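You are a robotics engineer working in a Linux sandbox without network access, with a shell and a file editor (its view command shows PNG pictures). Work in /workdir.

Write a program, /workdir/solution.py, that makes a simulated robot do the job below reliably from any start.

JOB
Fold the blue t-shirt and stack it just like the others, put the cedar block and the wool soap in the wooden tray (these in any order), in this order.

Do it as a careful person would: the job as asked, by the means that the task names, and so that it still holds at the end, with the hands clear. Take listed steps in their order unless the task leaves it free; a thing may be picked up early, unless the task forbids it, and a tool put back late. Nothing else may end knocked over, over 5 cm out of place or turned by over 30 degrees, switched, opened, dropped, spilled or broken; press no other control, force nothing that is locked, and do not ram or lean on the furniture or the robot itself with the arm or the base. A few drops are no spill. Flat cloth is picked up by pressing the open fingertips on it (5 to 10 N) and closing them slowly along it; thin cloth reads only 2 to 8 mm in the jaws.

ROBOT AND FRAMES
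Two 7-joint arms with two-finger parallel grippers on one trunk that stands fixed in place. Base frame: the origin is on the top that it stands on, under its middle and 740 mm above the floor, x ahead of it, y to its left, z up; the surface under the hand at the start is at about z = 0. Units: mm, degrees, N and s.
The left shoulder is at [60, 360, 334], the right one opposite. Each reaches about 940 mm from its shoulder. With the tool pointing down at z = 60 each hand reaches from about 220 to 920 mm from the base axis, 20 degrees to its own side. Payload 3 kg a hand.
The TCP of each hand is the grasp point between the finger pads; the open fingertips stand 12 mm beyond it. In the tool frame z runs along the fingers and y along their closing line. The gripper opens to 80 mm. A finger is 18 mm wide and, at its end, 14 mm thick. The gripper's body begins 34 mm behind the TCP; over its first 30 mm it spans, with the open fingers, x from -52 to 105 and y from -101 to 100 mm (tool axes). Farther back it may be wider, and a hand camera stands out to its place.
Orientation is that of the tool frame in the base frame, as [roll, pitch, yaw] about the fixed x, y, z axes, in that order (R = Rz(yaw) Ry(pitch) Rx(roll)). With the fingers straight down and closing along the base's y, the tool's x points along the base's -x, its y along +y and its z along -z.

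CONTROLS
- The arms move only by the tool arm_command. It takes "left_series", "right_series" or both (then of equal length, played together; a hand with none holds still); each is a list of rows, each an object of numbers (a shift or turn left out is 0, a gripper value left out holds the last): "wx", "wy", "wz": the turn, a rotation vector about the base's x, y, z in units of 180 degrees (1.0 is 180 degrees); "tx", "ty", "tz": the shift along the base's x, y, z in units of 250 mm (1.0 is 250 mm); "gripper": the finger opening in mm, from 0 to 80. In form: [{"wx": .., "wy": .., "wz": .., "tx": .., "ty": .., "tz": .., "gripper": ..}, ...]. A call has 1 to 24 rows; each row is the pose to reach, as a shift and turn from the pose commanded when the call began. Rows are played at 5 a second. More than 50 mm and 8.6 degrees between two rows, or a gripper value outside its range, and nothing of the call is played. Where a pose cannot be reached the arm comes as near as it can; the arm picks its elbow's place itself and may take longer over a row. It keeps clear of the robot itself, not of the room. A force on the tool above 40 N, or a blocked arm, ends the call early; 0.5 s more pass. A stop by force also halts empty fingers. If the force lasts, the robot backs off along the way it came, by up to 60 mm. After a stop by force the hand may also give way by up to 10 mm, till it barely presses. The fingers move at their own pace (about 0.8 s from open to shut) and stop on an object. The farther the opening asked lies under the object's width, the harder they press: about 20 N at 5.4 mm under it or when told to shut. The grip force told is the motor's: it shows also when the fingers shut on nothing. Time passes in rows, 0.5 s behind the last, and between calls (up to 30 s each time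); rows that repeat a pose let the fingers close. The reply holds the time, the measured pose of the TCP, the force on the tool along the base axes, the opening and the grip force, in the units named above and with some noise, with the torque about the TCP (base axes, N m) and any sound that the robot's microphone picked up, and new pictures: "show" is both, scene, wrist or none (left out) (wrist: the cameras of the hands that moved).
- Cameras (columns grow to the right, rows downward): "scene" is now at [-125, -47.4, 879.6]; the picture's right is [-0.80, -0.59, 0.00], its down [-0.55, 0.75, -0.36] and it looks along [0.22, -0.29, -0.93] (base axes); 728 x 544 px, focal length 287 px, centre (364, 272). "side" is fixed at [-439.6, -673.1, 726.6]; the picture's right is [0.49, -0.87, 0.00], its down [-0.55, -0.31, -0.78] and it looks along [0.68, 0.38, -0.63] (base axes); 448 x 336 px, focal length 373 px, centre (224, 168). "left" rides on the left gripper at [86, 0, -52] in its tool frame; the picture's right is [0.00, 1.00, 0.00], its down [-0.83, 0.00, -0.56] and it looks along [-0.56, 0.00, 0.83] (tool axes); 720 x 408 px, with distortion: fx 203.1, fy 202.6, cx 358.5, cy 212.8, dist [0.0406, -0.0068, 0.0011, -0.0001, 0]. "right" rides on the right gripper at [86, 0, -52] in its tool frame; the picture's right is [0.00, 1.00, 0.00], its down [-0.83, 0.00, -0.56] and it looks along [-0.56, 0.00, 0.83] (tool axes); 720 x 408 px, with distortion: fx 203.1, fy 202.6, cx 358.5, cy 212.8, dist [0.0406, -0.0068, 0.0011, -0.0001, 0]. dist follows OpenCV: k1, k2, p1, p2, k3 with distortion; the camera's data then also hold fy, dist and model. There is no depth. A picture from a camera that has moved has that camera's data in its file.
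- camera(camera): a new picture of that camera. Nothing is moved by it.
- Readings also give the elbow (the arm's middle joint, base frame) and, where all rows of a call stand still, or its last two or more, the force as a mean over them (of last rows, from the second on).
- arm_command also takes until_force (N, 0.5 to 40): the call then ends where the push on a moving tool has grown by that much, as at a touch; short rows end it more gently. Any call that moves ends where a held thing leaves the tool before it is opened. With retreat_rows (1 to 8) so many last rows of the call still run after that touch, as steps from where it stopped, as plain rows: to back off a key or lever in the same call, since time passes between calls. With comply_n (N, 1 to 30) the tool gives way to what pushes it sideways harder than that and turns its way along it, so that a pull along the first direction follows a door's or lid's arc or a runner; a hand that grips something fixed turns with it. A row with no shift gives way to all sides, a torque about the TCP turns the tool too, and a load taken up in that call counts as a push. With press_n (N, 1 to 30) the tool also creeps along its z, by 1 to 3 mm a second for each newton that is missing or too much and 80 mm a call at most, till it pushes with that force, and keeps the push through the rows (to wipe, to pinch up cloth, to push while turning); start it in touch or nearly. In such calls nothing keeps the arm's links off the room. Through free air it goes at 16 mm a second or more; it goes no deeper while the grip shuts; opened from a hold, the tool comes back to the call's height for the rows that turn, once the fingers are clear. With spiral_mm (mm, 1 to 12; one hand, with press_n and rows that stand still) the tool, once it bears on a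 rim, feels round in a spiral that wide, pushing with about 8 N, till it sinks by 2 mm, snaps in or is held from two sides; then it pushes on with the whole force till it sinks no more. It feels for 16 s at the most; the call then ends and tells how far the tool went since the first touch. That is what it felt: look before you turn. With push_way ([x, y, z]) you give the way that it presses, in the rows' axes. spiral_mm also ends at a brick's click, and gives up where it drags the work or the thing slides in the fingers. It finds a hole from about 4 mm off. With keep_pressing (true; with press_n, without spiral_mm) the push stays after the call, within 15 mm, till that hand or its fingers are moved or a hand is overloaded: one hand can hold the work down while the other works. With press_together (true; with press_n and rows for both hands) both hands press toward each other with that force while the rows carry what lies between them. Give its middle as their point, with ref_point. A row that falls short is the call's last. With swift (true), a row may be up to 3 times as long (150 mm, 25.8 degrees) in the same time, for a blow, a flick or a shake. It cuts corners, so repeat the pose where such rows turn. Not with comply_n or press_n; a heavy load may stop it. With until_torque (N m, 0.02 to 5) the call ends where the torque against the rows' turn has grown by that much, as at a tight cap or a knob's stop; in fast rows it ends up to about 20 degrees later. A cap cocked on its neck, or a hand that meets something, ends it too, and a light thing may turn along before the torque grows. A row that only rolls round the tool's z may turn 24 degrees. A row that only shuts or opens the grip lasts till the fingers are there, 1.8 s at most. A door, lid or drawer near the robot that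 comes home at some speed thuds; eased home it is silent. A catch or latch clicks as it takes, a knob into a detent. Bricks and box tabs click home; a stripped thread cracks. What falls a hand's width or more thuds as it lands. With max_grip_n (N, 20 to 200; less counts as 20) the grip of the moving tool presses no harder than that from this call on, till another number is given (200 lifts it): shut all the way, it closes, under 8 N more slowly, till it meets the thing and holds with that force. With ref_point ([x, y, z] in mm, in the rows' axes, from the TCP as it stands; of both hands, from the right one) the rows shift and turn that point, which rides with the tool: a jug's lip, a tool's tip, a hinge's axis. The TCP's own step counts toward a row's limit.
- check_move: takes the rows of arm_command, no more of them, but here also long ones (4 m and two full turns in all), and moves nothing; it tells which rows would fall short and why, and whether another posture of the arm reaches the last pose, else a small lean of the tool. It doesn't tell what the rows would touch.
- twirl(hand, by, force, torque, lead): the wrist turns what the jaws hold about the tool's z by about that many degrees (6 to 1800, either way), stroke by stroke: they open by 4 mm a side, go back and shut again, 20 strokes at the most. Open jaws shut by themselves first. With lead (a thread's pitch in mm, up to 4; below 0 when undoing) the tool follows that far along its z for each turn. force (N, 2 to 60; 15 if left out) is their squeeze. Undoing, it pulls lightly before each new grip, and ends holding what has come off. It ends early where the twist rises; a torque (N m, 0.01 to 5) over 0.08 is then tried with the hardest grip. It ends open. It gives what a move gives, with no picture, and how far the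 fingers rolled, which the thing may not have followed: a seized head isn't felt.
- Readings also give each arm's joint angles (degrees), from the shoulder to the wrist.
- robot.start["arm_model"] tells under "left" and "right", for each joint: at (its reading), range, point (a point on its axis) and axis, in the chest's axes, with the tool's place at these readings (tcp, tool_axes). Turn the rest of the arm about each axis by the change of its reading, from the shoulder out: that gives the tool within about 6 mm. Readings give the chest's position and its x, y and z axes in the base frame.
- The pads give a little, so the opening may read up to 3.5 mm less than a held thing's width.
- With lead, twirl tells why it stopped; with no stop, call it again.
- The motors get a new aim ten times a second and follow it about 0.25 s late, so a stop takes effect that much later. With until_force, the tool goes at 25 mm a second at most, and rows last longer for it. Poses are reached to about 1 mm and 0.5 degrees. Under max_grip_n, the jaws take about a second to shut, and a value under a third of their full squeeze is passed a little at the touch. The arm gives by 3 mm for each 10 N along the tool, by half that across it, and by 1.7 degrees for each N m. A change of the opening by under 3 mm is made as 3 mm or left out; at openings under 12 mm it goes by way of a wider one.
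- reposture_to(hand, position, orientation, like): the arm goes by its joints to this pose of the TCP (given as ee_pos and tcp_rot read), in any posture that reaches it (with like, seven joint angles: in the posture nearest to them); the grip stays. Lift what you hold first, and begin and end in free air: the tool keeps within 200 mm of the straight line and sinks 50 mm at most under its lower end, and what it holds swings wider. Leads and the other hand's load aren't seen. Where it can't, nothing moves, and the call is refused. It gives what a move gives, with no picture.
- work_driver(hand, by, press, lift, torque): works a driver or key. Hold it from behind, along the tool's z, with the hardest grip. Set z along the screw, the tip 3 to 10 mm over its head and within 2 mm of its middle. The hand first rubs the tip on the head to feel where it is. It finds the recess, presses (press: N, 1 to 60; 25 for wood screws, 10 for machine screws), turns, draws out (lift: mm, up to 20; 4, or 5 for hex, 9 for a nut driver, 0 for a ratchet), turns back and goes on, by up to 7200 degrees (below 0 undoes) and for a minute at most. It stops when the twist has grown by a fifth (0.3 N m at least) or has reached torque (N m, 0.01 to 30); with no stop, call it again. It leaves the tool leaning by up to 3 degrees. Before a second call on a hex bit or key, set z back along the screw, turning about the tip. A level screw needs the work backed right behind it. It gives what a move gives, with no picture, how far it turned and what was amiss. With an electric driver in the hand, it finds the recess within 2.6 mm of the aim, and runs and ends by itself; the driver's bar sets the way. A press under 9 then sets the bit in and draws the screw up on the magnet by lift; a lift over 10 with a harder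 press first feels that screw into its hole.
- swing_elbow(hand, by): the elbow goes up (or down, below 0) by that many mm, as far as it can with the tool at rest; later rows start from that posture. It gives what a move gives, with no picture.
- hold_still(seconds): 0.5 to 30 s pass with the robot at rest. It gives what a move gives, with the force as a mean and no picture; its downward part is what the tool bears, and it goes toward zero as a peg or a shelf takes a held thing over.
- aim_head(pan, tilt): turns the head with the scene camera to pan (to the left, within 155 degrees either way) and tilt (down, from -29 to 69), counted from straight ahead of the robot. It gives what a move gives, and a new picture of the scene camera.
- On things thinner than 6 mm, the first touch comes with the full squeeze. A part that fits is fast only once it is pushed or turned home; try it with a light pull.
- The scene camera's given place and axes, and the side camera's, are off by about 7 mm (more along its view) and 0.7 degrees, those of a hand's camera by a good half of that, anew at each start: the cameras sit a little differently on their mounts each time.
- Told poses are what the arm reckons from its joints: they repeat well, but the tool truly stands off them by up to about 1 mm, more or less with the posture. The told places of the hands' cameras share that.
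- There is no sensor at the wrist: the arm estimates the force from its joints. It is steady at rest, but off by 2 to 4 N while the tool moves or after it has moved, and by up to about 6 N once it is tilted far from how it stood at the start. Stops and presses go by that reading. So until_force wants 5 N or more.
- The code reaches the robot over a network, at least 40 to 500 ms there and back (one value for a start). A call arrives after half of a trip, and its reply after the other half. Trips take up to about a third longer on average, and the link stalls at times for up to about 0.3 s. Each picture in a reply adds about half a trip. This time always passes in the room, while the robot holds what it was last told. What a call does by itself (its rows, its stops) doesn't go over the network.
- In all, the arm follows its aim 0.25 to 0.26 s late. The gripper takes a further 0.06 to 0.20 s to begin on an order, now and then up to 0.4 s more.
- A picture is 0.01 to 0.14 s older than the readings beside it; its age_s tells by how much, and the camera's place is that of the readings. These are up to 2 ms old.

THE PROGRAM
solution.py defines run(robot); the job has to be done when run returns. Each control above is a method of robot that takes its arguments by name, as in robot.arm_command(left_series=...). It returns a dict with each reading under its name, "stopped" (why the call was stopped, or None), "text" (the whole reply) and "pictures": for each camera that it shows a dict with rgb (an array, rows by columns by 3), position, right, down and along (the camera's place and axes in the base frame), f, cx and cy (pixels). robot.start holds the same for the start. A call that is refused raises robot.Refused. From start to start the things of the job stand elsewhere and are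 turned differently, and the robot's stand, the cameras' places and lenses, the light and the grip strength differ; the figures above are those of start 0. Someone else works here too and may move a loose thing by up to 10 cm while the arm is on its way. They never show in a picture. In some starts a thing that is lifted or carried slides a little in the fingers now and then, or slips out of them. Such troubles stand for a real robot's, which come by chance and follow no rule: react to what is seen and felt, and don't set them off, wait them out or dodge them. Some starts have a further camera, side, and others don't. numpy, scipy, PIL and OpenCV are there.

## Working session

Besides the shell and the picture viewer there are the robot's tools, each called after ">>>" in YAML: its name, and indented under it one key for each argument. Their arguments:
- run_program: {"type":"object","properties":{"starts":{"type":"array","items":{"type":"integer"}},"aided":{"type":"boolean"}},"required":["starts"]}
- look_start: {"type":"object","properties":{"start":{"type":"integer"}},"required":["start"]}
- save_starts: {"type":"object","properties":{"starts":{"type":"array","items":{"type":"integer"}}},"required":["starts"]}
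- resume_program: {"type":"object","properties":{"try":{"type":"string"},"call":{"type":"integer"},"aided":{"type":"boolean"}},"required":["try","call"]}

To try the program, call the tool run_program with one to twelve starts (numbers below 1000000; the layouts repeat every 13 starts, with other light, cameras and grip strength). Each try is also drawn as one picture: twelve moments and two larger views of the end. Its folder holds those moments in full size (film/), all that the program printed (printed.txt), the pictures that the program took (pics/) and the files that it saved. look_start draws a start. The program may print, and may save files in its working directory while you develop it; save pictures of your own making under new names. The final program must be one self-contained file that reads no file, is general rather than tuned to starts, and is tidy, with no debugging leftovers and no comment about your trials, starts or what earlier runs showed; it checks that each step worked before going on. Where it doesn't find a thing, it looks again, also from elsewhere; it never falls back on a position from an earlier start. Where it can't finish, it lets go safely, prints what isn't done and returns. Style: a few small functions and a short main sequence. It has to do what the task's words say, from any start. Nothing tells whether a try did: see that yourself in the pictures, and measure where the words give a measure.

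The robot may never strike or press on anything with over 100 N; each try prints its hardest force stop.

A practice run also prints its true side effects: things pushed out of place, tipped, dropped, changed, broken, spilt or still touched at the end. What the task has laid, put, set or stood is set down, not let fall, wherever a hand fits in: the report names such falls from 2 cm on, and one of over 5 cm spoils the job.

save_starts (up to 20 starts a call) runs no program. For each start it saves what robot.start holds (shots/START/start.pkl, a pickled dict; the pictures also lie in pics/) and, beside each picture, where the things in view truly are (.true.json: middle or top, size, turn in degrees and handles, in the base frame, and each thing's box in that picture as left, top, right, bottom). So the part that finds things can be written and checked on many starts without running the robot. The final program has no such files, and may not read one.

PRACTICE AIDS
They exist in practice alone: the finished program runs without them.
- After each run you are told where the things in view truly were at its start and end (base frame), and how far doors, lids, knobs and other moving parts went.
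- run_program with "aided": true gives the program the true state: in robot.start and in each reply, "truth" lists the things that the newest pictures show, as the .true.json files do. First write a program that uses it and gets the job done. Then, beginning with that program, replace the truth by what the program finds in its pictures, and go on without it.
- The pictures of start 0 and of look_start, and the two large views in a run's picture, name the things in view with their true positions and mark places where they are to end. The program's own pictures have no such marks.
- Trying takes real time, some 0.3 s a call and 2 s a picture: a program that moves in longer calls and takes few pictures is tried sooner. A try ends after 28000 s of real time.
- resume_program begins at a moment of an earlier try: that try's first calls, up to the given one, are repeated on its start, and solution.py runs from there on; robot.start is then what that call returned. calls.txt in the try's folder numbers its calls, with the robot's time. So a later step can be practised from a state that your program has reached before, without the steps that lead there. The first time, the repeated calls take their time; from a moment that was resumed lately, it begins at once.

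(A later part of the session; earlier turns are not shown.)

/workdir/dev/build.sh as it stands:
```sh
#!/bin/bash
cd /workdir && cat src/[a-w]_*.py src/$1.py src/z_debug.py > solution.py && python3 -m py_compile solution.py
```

```bash
cd /workdir && cat src/e_things.py src/f_main.py src/x_half.py; cat dev/ed.py dev/errs.sh dev/looks.py dev/big.py
```

```text
# ---------------------------------------------------------------- the block and the soap

THINGS = {"cedar block": (np.array([50, 30]), View.is_cedar), "wool soap": (np.array([56, 36]), View.is_label)}
THING_TOP, THING_HOLD = 20, 20
ASIDE = {"cedar block": (590, -600), "wool soap": (590, -700)}


def things_in(picture, near, floor=0):
    view = View(picture, floor + THING_TOP - 2, around(near, 230), 1.5)
    found = {name: view.match(kind(view), size, 20, 8, np.arange(0, 180, 5)) for name, (size, kind) in THINGS.items()}
    return {name: frame for name, (score, frame) in found.items() if score > 0.55}


def see_things(arms, name, near):
    """Finds the named thing, then looks at it from close above; gives all that this look shows."""
    for place in (near, (400, -480), (550, -650), (400, -300), (330, -660)):
        arms.park("right")
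        found = things_in(arms.look("right", [*place, 260], -14), place)
        if name in found:
            place = found[name].centre
            found = things_in(arms.look("right", [*place, 130], -14), place)
            if name in found:
                return found
    raise Trouble("the %s is not in sight" % name)


def pick(arms, name, near, least_lean=7):
    """Takes the thing by its ends, or by its sides where the other one is in the way."""
    for _ in range(3):
        found = see_things(arms, name, near)
        thing, size = found.pop(name), THINGS[name][0]
        tips = thing.world([(size[0] / 2 + 18, 0), (-size[0] / 2 - 18, 0)])
        axis = int(any((np.abs(frame.local(tips)) < THINGS[other][0] / 2 + 14).all(axis=1).any()
                       for other, frame in found.items()))
        lean = np.interp(length(thing.centre - BASES["right"]), (200, 320), (-30, -least_lean))
        turn = down(nearest_turn(thing.yaw + 90 - 90 * axis, -20), lean)
        near, opening = thing.centre, min(size[axis] + 26, 80)
        arms.go({"right": [([*near, 90], turn, opening), ([*near, 50],)]})
        if arms.move({"right": [([*near, THING_HOLD],)]}, step=12, until_force=10):
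            arms.grip(["right"], 0)
            if abs(arms.width("right") - size[axis] + 1) < 6:
                return lean
        arms.grip(["right"], opening)
        arms.go({"right": [([*near, 130],)]})
    raise Trouble("the %s could not be taken" % name)


def carry(arms, way, turn, floor):
    """Carries the held thing low along the way and sets it down; tells whether it got there."""
    width, z = arms.width("right"), THING_HOLD + TRAY_RIM + 9
    arrived = arms.move({"right": [([*arms.at("right")[:2], z],), *(([*stop, z], turn) for stop in way)]}, step=25)
    held = arms.width("right") > width - 5
    if held:
        arms.move({"right": [([*arms.at("right")[:2], floor + THING_HOLD],)]}, step=10, until_force=7)
    arms.grip(["right"], min(width + 16, 80))
    arms.move({"right": [([*arms.at("right")[:2], 150],)]})
    return arrived and held


def set_aside(arms, name):
    """Takes the thing out of the tray's way."""
    near = (380, -470)
    for _ in range(5):
        lean = pick(arms, name, near)
        if carry(arms, [ASIDE[name]], down(0, lean), 0):
            return
        near = arms.at("right")[:2]
    raise Trouble("the %s could not be moved" % name)


def see_in_tray(arms, home):
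    """Gives the tray's frame, and where in it the things lie that are inside."""
    tray, _ = see_tray(arms, home)
    found = things_in(arms.look("right", [*tray.world((70, -50)), 220], -14), tray.centre, TRAY_FLOOR)
    places = {name: tray.local(frame.centre) for name, frame in found.items()}
    return tray, {name: place for name, place in places.items() if (np.abs(place) < TRAY_INSIDE / 2 - 10).all()}


def put_in_tray(arms, name, home):
    """Sets the thing down on the free strip beside the pile."""
    near = ASIDE[name]
    tray, inside = see_in_tray(arms, home)
    for _ in range(5):
        taken = next(iter(inside.values()), (45, 0))[0]
        along = np.clip(taken - math.copysign(90, taken), -76, 76)
        lean = pick(arms, name, near, 10)
        way = [tray.world(stop) for stop in ((350, 0), (250, -100), (along, -100))]
        carry(arms, way, down(tray.yaw - 90, lean), TRAY_FLOOR)
        near = np.maximum(arms.at("right")[:2], (300, -700))
        tray, inside = see_in_tray(arms, home)
        if name in inside:
            return
    raise Trouble("the %s is not in the tray" % name)


# ---------------------------------------------------------------- the job

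def fold_well(arms):
    for _ in range(5):
        try:
            return fold(arms)
        except Trouble:
            arms.clear()
    raise Trouble("the shirt could not be folded neatly")


def fold_and_stack(arms):
    """Gives the place where the tray then stands."""
    fold_well(arms)
    for name in THINGS:
        set_aside(arms, name)
    x, y = see_tray(arms, (150, -620))[0].centre
    home = np.array([x, y + np.clip(TRAY_Y_MIN - y, -15, 36)])
    for _ in range(3):
        if stack_in_tray(arms, home):
            return home
        arms.park("right")
        trail(arms, "left", 1)
        fold_well(arms)
    raise Trouble("the shirt does not lie squarely on the pile")


def run(robot):
    arms = Arms(robot)
    to_do = ["fold and stack the blue t-shirt", *("put the %s in the tray" % name for name in THINGS)]
    try:
        home = fold_and_stack(arms)
        to_do.pop(0)
        for name in THINGS:
            put_in_tray(arms, name, home)
            to_do.pop(0)
    except Trouble as trouble:
        print("Not done, because %s: %s." % (trouble, "; ".join(to_do)))
    with contextlib.suppress(Trouble):
        arms.clear()

TRACED = "scoop fold_in_half see_tray extent slide_tray stack things_in pick carry"
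def run(robot):
    arms = Arms(robot)
    fold_in_half(arms, Layout(see_shirt(arms), (40, 360)))
    packet = Layout(see_shirt(arms, (530, 0, 300), 18), (45, 180))
    set_aside(arms)
    tray, _ = see_tray(arms, stack_in_tray(arms, packet))
    put_in_tray(arms, "cedar block", tray, -35)
    put_in_tray(arms, "wool soap", tray, 60)
    tray, picture = see_tray(arms, tray.centre)
    things_in(picture, tray.centre, TRAY_FLOOR)
    things_in(arms.look("right", [*tray.world((40, -70)), 220], -14), tray.centre, TRAY_FLOOR)
    arms.park("right")
def sub(f,a,b):
    s=open(f).read(); assert s.count(a)==1,(f,a,s.count(a)); open(f,'w').write(s.replace(a,b))
def cut(f,a,b,new=''):
    s=open(f).read(); i=s.index(a); j=s.index(b,i) if b else len(s); open(f,'w').write(s[:i]+new+s[j:])
A,B,C,D,E,F=['/workdir/src/'+n+'.py' for n in 'a_core b_unfold c_fold d_tray e_things f_main'.split()]
#!/bin/bash
for d in /workdir/runs/$1*; do echo == ${d##*start}; grep -B${2:-1} -E "TROUBLE|STOP|SHORT|Error|REFUSED" $d/log.txt | grep -v "^--" | grep -v "changed by as much" | grep -v "^> pull_taut" | cut -c1-230; done
"""looks.py glob-of-run-dirs first last [cell] [cols]: montage of rectified looks with truth"""
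import sys,glob,pickle,os; sys.path.insert(0,'/workdir/dev')
from geo import *; from mont import mont
def tile(f,box=(150,700,-350,350),s=2.4,z=5):
    d=pickle.load(open(f,'rb')); x0,x1,y0,y1=box
    im=top(d['pic'],x0,x1,y0,y1,s,z)[...,::-1].copy()
    px=lambda p:(int((y1-p[1])/s),int((x1-p[0])/s))
    for t in d['truth'] or []:
        if 'blue' in t['name']:
            for i,c in enumerate(t['own_corners']): cv2.circle(im,px(c),2,(0,255,255) if i<2 else (0,0,255),-1)
            cv2.circle(im,px(t['neck']),2,(0,255,0),-1)
    g=f[:-6]+'%02d.pkl'%(int(f[-6:-4])+1)
    if os.path.exists(g):
        for p in pickle.load(open(g,'rb'))['notes'].get('pts',[]): cv2.drawMarker(im,px(p),(255,255,0),cv2.MARKER_CROSS,8,1)
    cv2.putText(im,f.split('/')[-2].split('start')[1]+'/'+f[-6:-4],(2,12),0,0.45,(0,0,0),1)
    return im
if __name__=='__main__':
    dirs=[d for g in sys.argv[1].split(',') for d in sorted(glob.glob('/workdir/runs/'+g))]; a,b=int(sys.argv[2]),int(sys.argv[3]); s=float(sys.argv[4]) if len(sys.argv)>4 else 2.6
    ims=[]; n=b-a+1
    cols=int(sys.argv[5]) if len(sys.argv)>5 else None
    for d in dirs:
        for k in range(a,b+1):
            f=d+'/look%02d.pkl'%k
            if os.path.exists(f): ims.append(tile(f,s=s))
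            elif not cols: ims.append(np.zeros((10,10,3),np.uint8))
    h,w=max(i.shape[0] for i in ims),max(i.shape[1] for i in ims)
    mont(ims,'/workdir/pics/t.png',cols or n*max(1,1600//(n*w)),w,h)
"""big.py cell cols box(x0,x1,y0,y1) z run:look ... : montage of chosen looks"""
import sys,glob; sys.path.insert(0,'/workdir/dev')
from looks import *
s=float(sys.argv[1]); cols=int(sys.argv[2]); box=tuple(map(int,sys.argv[3].split(','))); z=float(sys.argv[4])
ims=[]
for a in sys.argv[5:]:
    g,ks=a.split(':')
    for d in sorted(glob.glob('/workdir/runs/'+g)):
        fs=sorted(glob.glob(d+'/look*.pkl'))
        for k in ks.split(','):
            k=int(k); f=fs[k] if k<0 else d+'/look%02d.pkl'%k
            if os.path.exists(f): ims.append(tile(f,box,s,z))
h,w=ims[0].shape[:2]
mont(ims,'/workdir/pics/t.png',cols,w,h)
```

```bash
cd /workdir && cat > src/x_all.py <<'E'

TRACED = "pinch scoop drag_out trail spread fold_fit loosen draw_sleeve fold_side fold_in_half fold fold_well see_tray extent slide_tray move_tray draw_onto stack lift_off stack_in_tray things_in pick carry set_aside see_in_tray put_in_tray see_packet"
E
dev/build.sh x_all && echo ok
```

```text
ok
```

>>> run_program:
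  starts: [64,65,66,67,68,69]
  aided: true

```text
start 64: the program ran to its end; ended at 3552 s after 1474 calls; force stops 2, the hardest at 40 N; side effects: none; picture: runs/024_start64/film.png
truly, at the start (base frame, mm): blue tie-dyed t-shirt middle [172.0, -134.0, 32.0], its own corners (two of the hem, then the upper outer ends) [[251.0, -129.0, 1.0], [179.0, -139.0, 1.0], [123.0, -36.0, 1.0], [227.0, -211.0, 1.0]], the middle of its top edge [88.0, -112.0, 5.0], 21% lying open; cedar block middle [301.0, -441.0, 10.0], turned -60.0 degrees; market tray top [128.0, -665.0, 6.0], turned -89.0 degrees; wool soap middle [382.0, -444.0, 10.0], turned -102.0 degrees; folded teal t-shirt middle [124.0, -630.0, 37.0], turned -89.0 degrees; folded purple t-shirt middle [132.0, -628.0, 16.0], turned -90.0 degrees
truly, at the end (base frame, mm): blue tie-dyed t-shirt middle [542.0, 23.0, 16.0], its own corners (two of the hem, then the upper outer ends) [[643.0, 64.0, 2.0], [562.0, -16.0, 7.0], [504.0, -33.0, 11.0], [573.0, 72.0, 9.0]], the middle of its top edge [650.0, 35.0, 9.0], 27% lying open; cedar block middle [590.0, -600.0, 10.0], turned -90.0 degrees; market tray top [125.0, -635.0, 6.0], turned -90.0 degrees; wool soap middle [594.0, -700.0, 10.0], turned -92.0 degrees; folded teal t-shirt middle [115.0, -599.0, 37.0], turned -89.0 degrees; folded purple t-shirt middle [127.0, -598.0, 16.0], turned -91.0 degrees

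start 65: the program ran to its end; ended at 1429 s after 603 calls; force stops 1, the hardest at 40 N; side effects: none; picture: runs/024_start65/film.png
truly, at the start (base frame, mm): blue tie-dyed t-shirt middle [172.0, -134.0, 32.0], its own corners (two of the hem, then the upper outer ends) [[251.0, -129.0, 1.0], [179.0, -139.0, 1.0], [123.0, -36.0, 1.0], [227.0, -211.0, 1.0]], the middle of its top edge [88.0, -112.0, 5.0], 21% lying open; cedar block middle [314.0, -477.0, 10.0], turned -116.0 degrees; market tray top [114.0, -621.0, 6.0], turned -86.0 degrees; wool soap middle [376.0, -483.0, 10.0], turned -79.0 degrees; folded teal t-shirt middle [108.0, -586.0, 37.0], turned -85.0 degrees; folded purple t-shirt middle [117.0, -581.0, 16.0], turned -87.0 degrees; wooden tray middle [114.0, -621.0, 11.0], turned -86.0 degrees
truly, at the end (base frame, mm): blue tie-dyed t-shirt middle [105.0, -585.0, 59.0], its own corners (two of the hem, then the upper outer ends) [[192.0, -551.0, 59.0], [207.0, -627.0, 61.0], [82.0, -620.0, 57.0], [114.0, -552.0, 52.0]], the middle of its top edge [216.0, -594.0, 52.0], 29% lying open; cedar block middle [66.0, -726.0, 16.0], turned 179.0 degrees; market tray top [113.0, -624.0, 6.0], turned -91.0 degrees; wool soap middle [155.0, -730.0, 16.0], turned 180.0 degrees; folded teal t-shirt middle [110.0, -589.0, 37.0], turned -90.0 degrees; folded purple t-shirt middle [117.0, -588.0, 16.0], turned -92.0 degrees

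start 66: the program ran to its end; ended at 2101 s after 900 calls; force stops 2, the hardest at 40 N; side effects: none; picture: runs/024_start66/film.png
truly, at the start (base frame, mm): blue tie-dyed t-shirt middle [172.0, -134.0, 32.0], its own corners (two of the hem, then the upper outer ends) [[251.0, -129.0, 1.0], [179.0, -139.0, 1.0], [123.0, -36.0, 1.0], [227.0, -211.0, 1.0]], the middle of its top edge [88.0, -112.0, 5.0], 21% lying open; cedar block middle [299.0, -473.0, 10.0], turned -111.0 degrees; wool soap middle [399.0, -484.0, 10.0], turned -97.0 degrees; folded teal t-shirt middle [116.0, -582.0, 37.0], turned -89.0 degrees; folded purple t-shirt middle [124.0, -580.0, 16.0], turned -90.0 degrees
truly, at the end (base frame, mm): blue tie-dyed t-shirt middle [126.0, -587.0, 60.0], its own corners (two of the hem, then the upper outer ends) [[205.0, -556.0, 54.0], [204.0, -620.0, 59.0], [103.0, -692.0, 49.0], [173.0, -567.0, 61.0]], the middle of its top edge [238.0, -593.0, 51.0], 29% lying open; cedar block middle [85.0, -724.0, 16.0], turned 180.0 degrees; wool soap middle [178.0, -727.0, 16.0], turned 180.0 degrees; folded teal t-shirt middle [123.0, -592.0, 37.0], turned -91.0 degrees; folded purple t-shirt middle [130.0, -592.0, 16.0], turned -92.0 degrees; wooden tray middle [125.0, -628.0, 11.0], turned -90.0 degrees

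start 67: the program ran to its end; ended at 1555 s after 686 calls; force stops 0; side effects: none; picture: runs/024_start67/film.png
truly, at the start (base frame, mm): blue tie-dyed t-shirt middle [172.0, -134.0, 32.0], its own corners (two of the hem, then the upper outer ends) [[251.0, -129.0, 1.0], [179.0, -139.0, 1.0], [123.0, -36.0, 1.0], [227.0, -211.0, 1.0]], the middle of its top edge [88.0, -112.0, 5.0], 21% lying open; cedar block middle [311.0, -460.0, 10.0], turned -95.0 degrees; market tray top [115.0, -647.0, 6.0], turned -95.0 degrees; wool soap middle [369.0, -469.0, 10.0], turned -97.0 degrees; folded teal t-shirt middle [114.0, -611.0, 37.0], turned -95.0 degrees; folded purple t-shirt middle [122.0, -614.0, 16.0], turned -96.0 degrees; wooden tray middle [115.0, -647.0, 11.0], turned -95.0 degrees
truly, at the end (base frame, mm): blue tie-dyed t-shirt middle [97.0, -586.0, 61.0], its own corners (two of the hem, then the upper outer ends) [[189.0, -611.0, 62.0], [173.0, -658.0, 54.0], [78.0, -633.0, 58.0], [94.0, -594.0, 53.0]], the middle of its top edge [209.0, -607.0, 57.0], 28% lying open; cedar block middle [73.0, -730.0, 16.0], turned 180.0 degrees; market tray top [116.0, -633.0, 6.0], turned -90.0 degrees; wool soap middle [163.0, -732.0, 16.0], turned 180.0 degrees; folded teal t-shirt middle [97.0, -587.0, 37.0], turned -109.0 degrees; folded purple t-shirt middle [118.0, -609.0, 16.0], turned -100.0 degrees

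start 68: the program ran to its end; ended at 729 s after 297 calls; force stops 2, the hardest at 105 N; side effects: none; picture: runs/024_start68/film.png
truly, at the start (base frame, mm): blue tie-dyed t-shirt middle [172.0, -134.0, 32.0], its own corners (two of the hem, then the upper outer ends) [[251.0, -129.0, 1.0], [179.0, -139.0, 1.0], [123.0, -36.0, 1.0], [227.0, -211.0, 1.0]], the middle of its top edge [88.0, -112.0, 5.0], 21% lying open; cedar block middle [285.0, -465.0, 10.0], turned -95.0 degrees; market tray top [107.0, -652.0, 6.0], turned -90.0 degrees; wool soap middle [362.0, -466.0, 10.0], turned -104.0 degrees
truly, at the end (base frame, mm): blue tie-dyed t-shirt middle [118.0, -596.0, 60.0], its own corners (two of the hem, then the upper outer ends) [[221.0, -572.0, 54.0], [224.0, -626.0, 53.0], [85.0, -617.0, 58.0], [114.0, -522.0, 59.0]], the middle of its top edge [231.0, -624.0, 53.0], 28% lying open; cedar block middle [69.0, -723.0, 16.0], turned 179.0 degrees; market tray top [111.0, -631.0, 6.0], turned -90.0 degrees; wool soap middle [162.0, -727.0, 16.0], turned 179.0 degrees; folded teal t-shirt middle [107.0, -595.0, 37.0], turned -90.0 degrees; folded purple t-shirt middle [115.0, -594.0, 16.0], turned -91.0 degrees

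start 69: the program ran to its end; ended at 717 s after 304 calls; force stops 0; side effects: none; picture: runs/024_start69/film.png
truly, at the start (base frame, mm): blue tie-dyed t-shirt middle [172.0, -134.0, 32.0], its own corners (two of the hem, then the upper outer ends) [[251.0, -129.0, 1.0], [179.0, -139.0, 1.0], [123.0, -36.0, 1.0], [227.0, -211.0, 1.0]], the middle of its top edge [88.0, -112.0, 5.0], 21% lying open; cedar block middle [284.0, -443.0, 10.0], turned -92.0 degrees; market tray top [103.0, -666.0, 6.0], turned -91.0 degrees; wool soap middle [370.0, -481.0, 10.0], turned -69.0 degrees
truly, at the end (base frame, mm): blue tie-dyed t-shirt middle [93.0, -597.0, 59.0], its own corners (two of the hem, then the upper outer ends) [[182.0, -565.0, 62.0], [182.0, -632.0, 62.0], [73.0, -672.0, 59.0], [132.0, -585.0, 55.0]], the middle of its top edge [211.0, -597.0, 49.0], 29% lying open; cedar block middle [57.0, -732.0, 16.0], turned 179.0 degrees; market tray top [103.0, -630.0, 6.0], turned -90.0 degrees; wool soap middle [145.0, -731.0, 16.0], turned -179.0 degrees; folded teal t-shirt middle [99.0, -594.0, 37.0], turned -90.0 degrees; folded purple t-shirt middle [107.0, -593.0, 16.0], turned -91.0 degrees
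```

```bash
cd /workdir && dev/errs.sh 024 1 | cut -c1-200 | head -150
```

```text
== 64
    #96 219   l [349, -38, 130] w25.1 f[0, 1, 1] r [596, 45, 160] w24.9 f[-1, -1, -1]
    SHORT want [[595, 45, 160], [349, -38, 160]] [[15, 35, 25, 98, -19, 51, 46], [14, 14, 38, 138, -17, 32, 68]]
< see_packet Layout<shirt=Shirt<centre=[549, 19] print_area=4200> frame=Frame<centre=[649, 23] yaw=3.58 axes=[[1, 0], [0, 1]]> length=202>
< TROUBLE fold the shirt is not folded neatly
    #345 783   r [590, -601, 51] w49.2 f[-2, -1, 0]
    #456 1065   l [400, 194, 379] w3.9 f[0, 0, 1] r [399, -194, 380] w3.1 f[0, -1, -1]
    #794 1878   l [643, 68, 160] w24.6 f[1, 0, 1] ODD [-104, -49, 119, 102, 56, 61, -99] r [643, -70, 160] w24.1 f[0, -1, -1] ODD [147, -62, -107, 102, -62, 64, -28]
    #795 1880 reposture_to STOP(stopped (right hand): the force on the tool passed its limit at 40 N (the readings are from after the stop); t) r [651, -118, 222] w24.1 f[-2, 0, 0] ODD [136, -60, -99,
> see_packet  
    #801 1892 reposture_to STOP(stopped (right hand): the force on the tool passed its limit at 40 N (the readings are from after the stop); t) r [653, -153, 256] w24.1 f[-2, -1, 0] ODD [128, -58, -95
    #1023 2476   l [400, 202, 379] w4.0 f[2, 1, 0] r [400, -203, 379] w3.1 f[-2, -2, 0]
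  layout Frame<centre=[625, 31] yaw=9.39 axes=[[1, 0], [0, 1]]> len 337 widths [413, 337, 311, 313, 311, 311] print 0.0 sleeves [-281, 167] [-301, -137]
< TROUBLE fold the shirt could not be laid flat
    #1196 2905   l [303, 105, 24] w27.0 f[1, 1, 3] ODD [-29, -98, 109, 154, 110, 89, -2] r [581, 133, 24] w25.3 f[0, 1, 0]
    SHORT want [[305, 79, 58], [581, 111, 58]] [[-29, -98, 109, 154, 110, 89, -2], [26, 57, 22, 81, -26, 47, 54]]
    #1197 2906   l [303, 104, 56] w27.1 f[1, 1, 2] ODD [-28, -99, 103, 156, 105, 92, -2] r [581, 133, 76] w25.3 f[0, -2, -1]
    SHORT want [[581, 133, 160], [303, 105, 160]] [[25, 52, 24, 83, -24, 50, 54], [-28, -99, 103, 156, 105, 92, -2]]
    #1222 2960   l [307, 315, 216] w45.9 f[0, 1, 2]
    SHORT want [[202, 175, 145]] [[-44, -86, 63, 174, 66, 90, -88]]
< TROUBLE scoop a move was cut short: out of reach
< TROUBLE fold_in_half a move was cut short: out of reach
< TROUBLE fold a move was cut short: out of reach
    #1259 3049   l [400, 172, 379] w3.8 f[1, 0, 1] r [401, -173, 379] w3.4 f[1, -1, -1]
    #1314 3170   l [362, 44, 111] w1.9 f[1, 0, 2] r [588, 92, 47] w3.1 f[0, 0, 1]
    SHORT want [[378, -53, 24], [593, 66, 24]] [[4, 10, 40, 149, -15, 24, 67], [23, 50, 20, 90, -23, 44, 44]]
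< TROUBLE fold_side a fold was cut short
< TROUBLE fold a fold was cut short
    #1317 3174   l [362, 44, 101] w22.1 f[1, 1, 1] r [587, 93, 126] w23.1 f[0, 0, -1]
    SHORT want [[362, 44, 160], [588, 92, 160]] [[-12, 16, 53, 148, -31, 26, 78], [22, 42, 23, 91, -20, 51, 42]]
    #1354 3272   l [400, 134, 380] w3.8 f[1, 2, 0] r [400, -133, 379] w3.4 f[-1, -1, -2]
    #1430 3457   l [352, -52, 93] w25.1 f[0, 0, 0] r [586, 42, 99] w25.1 f[0, -1, -1]
    SHORT want [[586, 42, 160], [351, -52, 160]] [[16, 40, 24, 100, -22, 44, 46], [102, 26, -44, 134, 35, 31, 35]]
== 65
    #118 274   r [232, -64, 145] w45.6 f[1, -2, 0] ODD [122, -40, -79, 164, -65, 40, 14]
    #119 278  STOP(stopped in row 3 (left hand): the arm was blocked (arm near the other arm); the commanded pose is now the meas) l [236, 72, 82] w46.0 f[0, 0, -1] ODD [-28, -24, 102, 162, 77, 26, -8
    SHORT want [[236, 73, 50], [233, -64, 50]] [[-28, -24, 102, 162, 77, 26, -89], [41, 2, 22, 168, 21, 5, -46]]
< TROUBLE scoop a move was cut short: stopped in row 3 (left hand): the arm was blocked (arm near the other arm); the commanded pose is now the measured one
< TROUBLE fold_in_half a move was cut short: stopped in row 3 (left hand): the arm was blocked (arm near the other arm); the commanded pose is now the measured one
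< TROUBLE fold a move was cut short: stopped in row 3 (left hand): the arm was blocked (arm near the other arm); the commanded pose is now the measured one
    #231 535   l [298, 93, 134] w2.7 f[-2, 3, 0] ODD [-27, -77, 88, 159, 90, 79, -95] r [311, -45, 139] w3.0 f[-1, 0, -1] ODD [131, -50, -92, 152, -70, 49, 4]
    SHORT want [[610, 107, 36], [616, -31, 36]] [[-27, -77, 88, 159, 90, 79, -95], [131, -50, -92, 152, -70, 49, 4]]
< TROUBLE fold_in_half a fold was cut short
< TROUBLE fold a fold was cut short
    #256 601   l [399, 196, 380] w6.5 f[1, 4, -1] r [400, -197, 380] w4.6 f[1, 1, 0]
    #298 708   l [400, 140, 380] w4.9 f[-1, 1, -2] r [400, -141, 379] w4.6 f[1, 2, -1]
    #313 748   l [400, 148, 380] w4.6 f[0, -1, -2] r [400, -148, 380] w3.4 f[1, 0, -1]
    #367 885   l [399, 146, 380] w8.0 f[3, 2, -2] r [400, -146, 380] w3.8 f[0, 1, -1]
    #453 1080   l [644, 63, 160] w24.7 f[-1, 1, -2] ODD [-103, -51, 117, 101, 58, 63, -102] r [641, -75, 159] w23.6 f[0, -1, -1] ODD [145, -64, -105, 103, -64, 65, -25]
    #454 1082 reposture_to STOP(stopped (right hand): the force on the tool passed its limit at 40 N (the readings are from after the stop); t) r [652, -133, 225] w23.6 f[0, 0, 1] ODD [133, -61, -98, 
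    #469 1112   r [590, -601, 50] w49.4 f[1, 0, 0]
    #483 1134   r [590, -700, 51] w55.5 f[0, -1, 0]
    #590 1400   r [155, -725, 51] w55.5 f[3, -1, 1]
== 66
    #136 313   l [642, 92, 160] w24.3 f[3, -1, 0] ODD [-104, -47, 119, 105, 55, 58, -94] r [643, -45, 160] w24.6 f[0, -1, -2] ODD [152, -60, -111, 99, -58, 63, -36]
    #137 315 reposture_to STOP(stopped (right hand): the force on the tool passed its limit at 40 N (the readings are from after the stop); t) r [649, -86, 209] w24.6 f[-3, 0, 0] ODD [142, -58, -104, 
> pick  cedar block (380,-470) 
    #143 329 reposture_to STOP(stopped (right hand): the force on the tool passed its limit at 40 N (the readings are from after the stop); t) r [650, -115, 243] w24.6 f[1, 0, 0] ODD [135, -56, -100, 
    #206 473   l [196, 75, 75] w36.8 f[-1, -1, 3] ODD [-50, 75, 76, 162, -89, 61, 18] r [191, -62, 75] w37.8 f[0, -1, 2]
    SHORT want [[168, 76, 108], [168, -62, 108]] [[-50, 75, 76, 162, -89, 61, 18], [34, 3, 35, 165, 46, 16, -66]]
    #207 475   l [207, 76, 86] w37.1 f[2, 0, 0] ODD [-51, 75, 78, 162, -86, 62, 16] r [191, -62, 122] w37.8 f[0, -1, -2]
    SHORT want [[206, 75, 160], [191, -62, 160]] [[-51, 75, 78, 162, -86, 62, 16], [34, -11, 34, 167, 44, 28, -61]]
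    #286 691   l [399, 188, 380] w4.5 f[2, 0, -1] r [400, -189, 380] w3.8 f[0, -1, -2]
    #422 1014   r [249, -27, 17] w52.8 f[-2, 0, 5]
    SHORT want [[230, -26, 49]] [[48, 23, 1, 155, -48, -4, 13]]
< TROUBLE scoop a move was cut short: out of reach
< TROUBLE fold_in_half a move was cut short: out of reach
< TROUBLE fold a move was cut short: out of reach
    #424 1019   l [265, 109, 125] w22.4 f[1, 0, -2] ODD [-20, -75, 88, 164, 90, 78, -102] r [249, -28, 159] w73.0 f[0, -2, -2]
    SHORT want [[265, 109, 160], [249, -27, 160]] [[-20, -75, 88, 164, 90, 78, -102], [31, -12, 33, 162, 22, 23, -39]]
    #551 1315   r [222, -65, 144] w45.8 f[0, -1, -1] ODD [118, -32, -73, 166, -58, 33, 10]
    #552 1318  STOP(stopped in row 3 (left hand): the arm was blocked (arm near the other arm); the commanded pose is now the meas) l [227, 72, 86] w46.1 f[1, 0, -1] ODD [-22, -25, 99, 163, 77, 27, -8
    SHORT want [[226, 73, 50], [222, -65, 50]] [[-22, -25, 99, 163, 77, 27, -87], [45, 0, 21, 169, 24, 6, -46]]
< TROUBLE scoop a move was cut short: stopped in row 3 (left hand): the arm was blocked (arm near the other arm); the commanded pose is now the measured one
< TROUBLE fold_in_half a move was cut short: stopped in row 3 (left hand): the arm was blocked (arm near the other arm); the commanded pose is now the measured one
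< TROUBLE fold a move was cut short: stopped in row 3 (left hand): the arm was blocked (arm near the other arm); the commanded pose is now the measured one
< see_in_tray (Frame<centre=[129, -627] yaw=0 axes=[[1, 0], [0, 1]]>,{cedar block:[-41, -100]})
< TROUBLE put_in_tray the wool soap is not in the tray
== 67
    #151 335   r [590, -600, 51] w49.6 f[-1, -1, -1]
    #165 356   r [591, -700, 52] w55.6 f[0, -2, -1]
    #205 458   l [189, 65, 75] w36.2 f[-1, -1, 5] ODD [-38, 46, 74, 162, -74, 34, 16] r [187, -73, 75] w37.6 f[1, -1, 4]
    SHORT want [[164, 65, 108], [164, -73, 108]] [[-38, 46, 74, 162, -74, 34, 16], [35, 2, 34, 167, 50, 16, -69]]
    #206 458   l [189, 65, 75] w36.2 f[-1, -1, 6] ODD [-38, 46, 74, 162, -74, 34, 16] r [201, -74, 84] w37.4 f[-2, -2, -1]
    SHORT want [[189, 65, 160], [202, -73, 160]] [[-38, 46, 74, 162, -74, 34, 16], [33, 0, 33, 166, 46, 19, -68]]
    #300 698   l [399, 143, 379] w4.0 f[-2, 0, 1] r [400, -143, 380] w4.2 f[-1, 0, 1]
    #327 763   l [401, 198, 380] w4.8 f[-1, 1, 0] r [400, -199, 381] w4.2 f[-1, -1, 1]
    #562 1306   r [73, -729, 52] w49.6 f[-1, -1, 0]
    #589 1359   r [162, -728, 51] w55.6 f[-2, -1, 0]
< see_in_tray (Frame<centre=[118, -628] yaw=0 axes=[[1, 0], [0, 1]]>,{cedar block:[-44, -100]})
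< TROUBLE put_in_tray the wool soap is not in the tray
== 68
< things_in {wool soap:Frame<centre=[112, -591] yaw=170 axes=[[-1, 0], [0, -1]]>}
    #291 715 reposture_to STOP(stopped (right hand): the force on the tool passed its limit at 40 N (the readings are from after the stop); t) r [285, -756, 217] w80.0 f[1, -3, 1]
< things_in {wool soap:Frame<centre=[194, -596] yaw=160 axes=[[-1, 0], [0, -1]]>}
    #293 720  STOP(stopped in row 16 (right hand): the force on the tool passed its limit at 105 N (the readings are from after t) r [197, -598, 64] w79.8 f[3, -2, 7]
    SHORT want [[194, -596, 50]] [[-44, 2, -17, 167, 28, 28, 24]]
< TROUBLE pick a move was cut short: stopped in row 16 (right hand): the force on the tool passed its limit at 105 N (the readings are from after the stop); the commanded pose is now the measured one
< TROUBLE put_in_tray a move was cut short: stopped in row 16 (right hand): the force on the tool passed its limit at 105 N (the readings are from after the stop); the commanded pose is now the measur
== 69
    #158 361   r [590, -700, 52] w56.2 f[-1, 1, 0]
    #265 636   r [146, -730, 52] w56.0 f[-2, -1, -1]
< things_in {wool soap:Frame<centre=[169, -580] yaw=65 axes=[[0, 1], [-1, 0]]>}
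    #301 reposture_to REFUSED it found no way there; nothing moved
< TROUBLE pick it found no way there; nothing moved
< TROUBLE put_in_tray it found no way there; nothing moved
```

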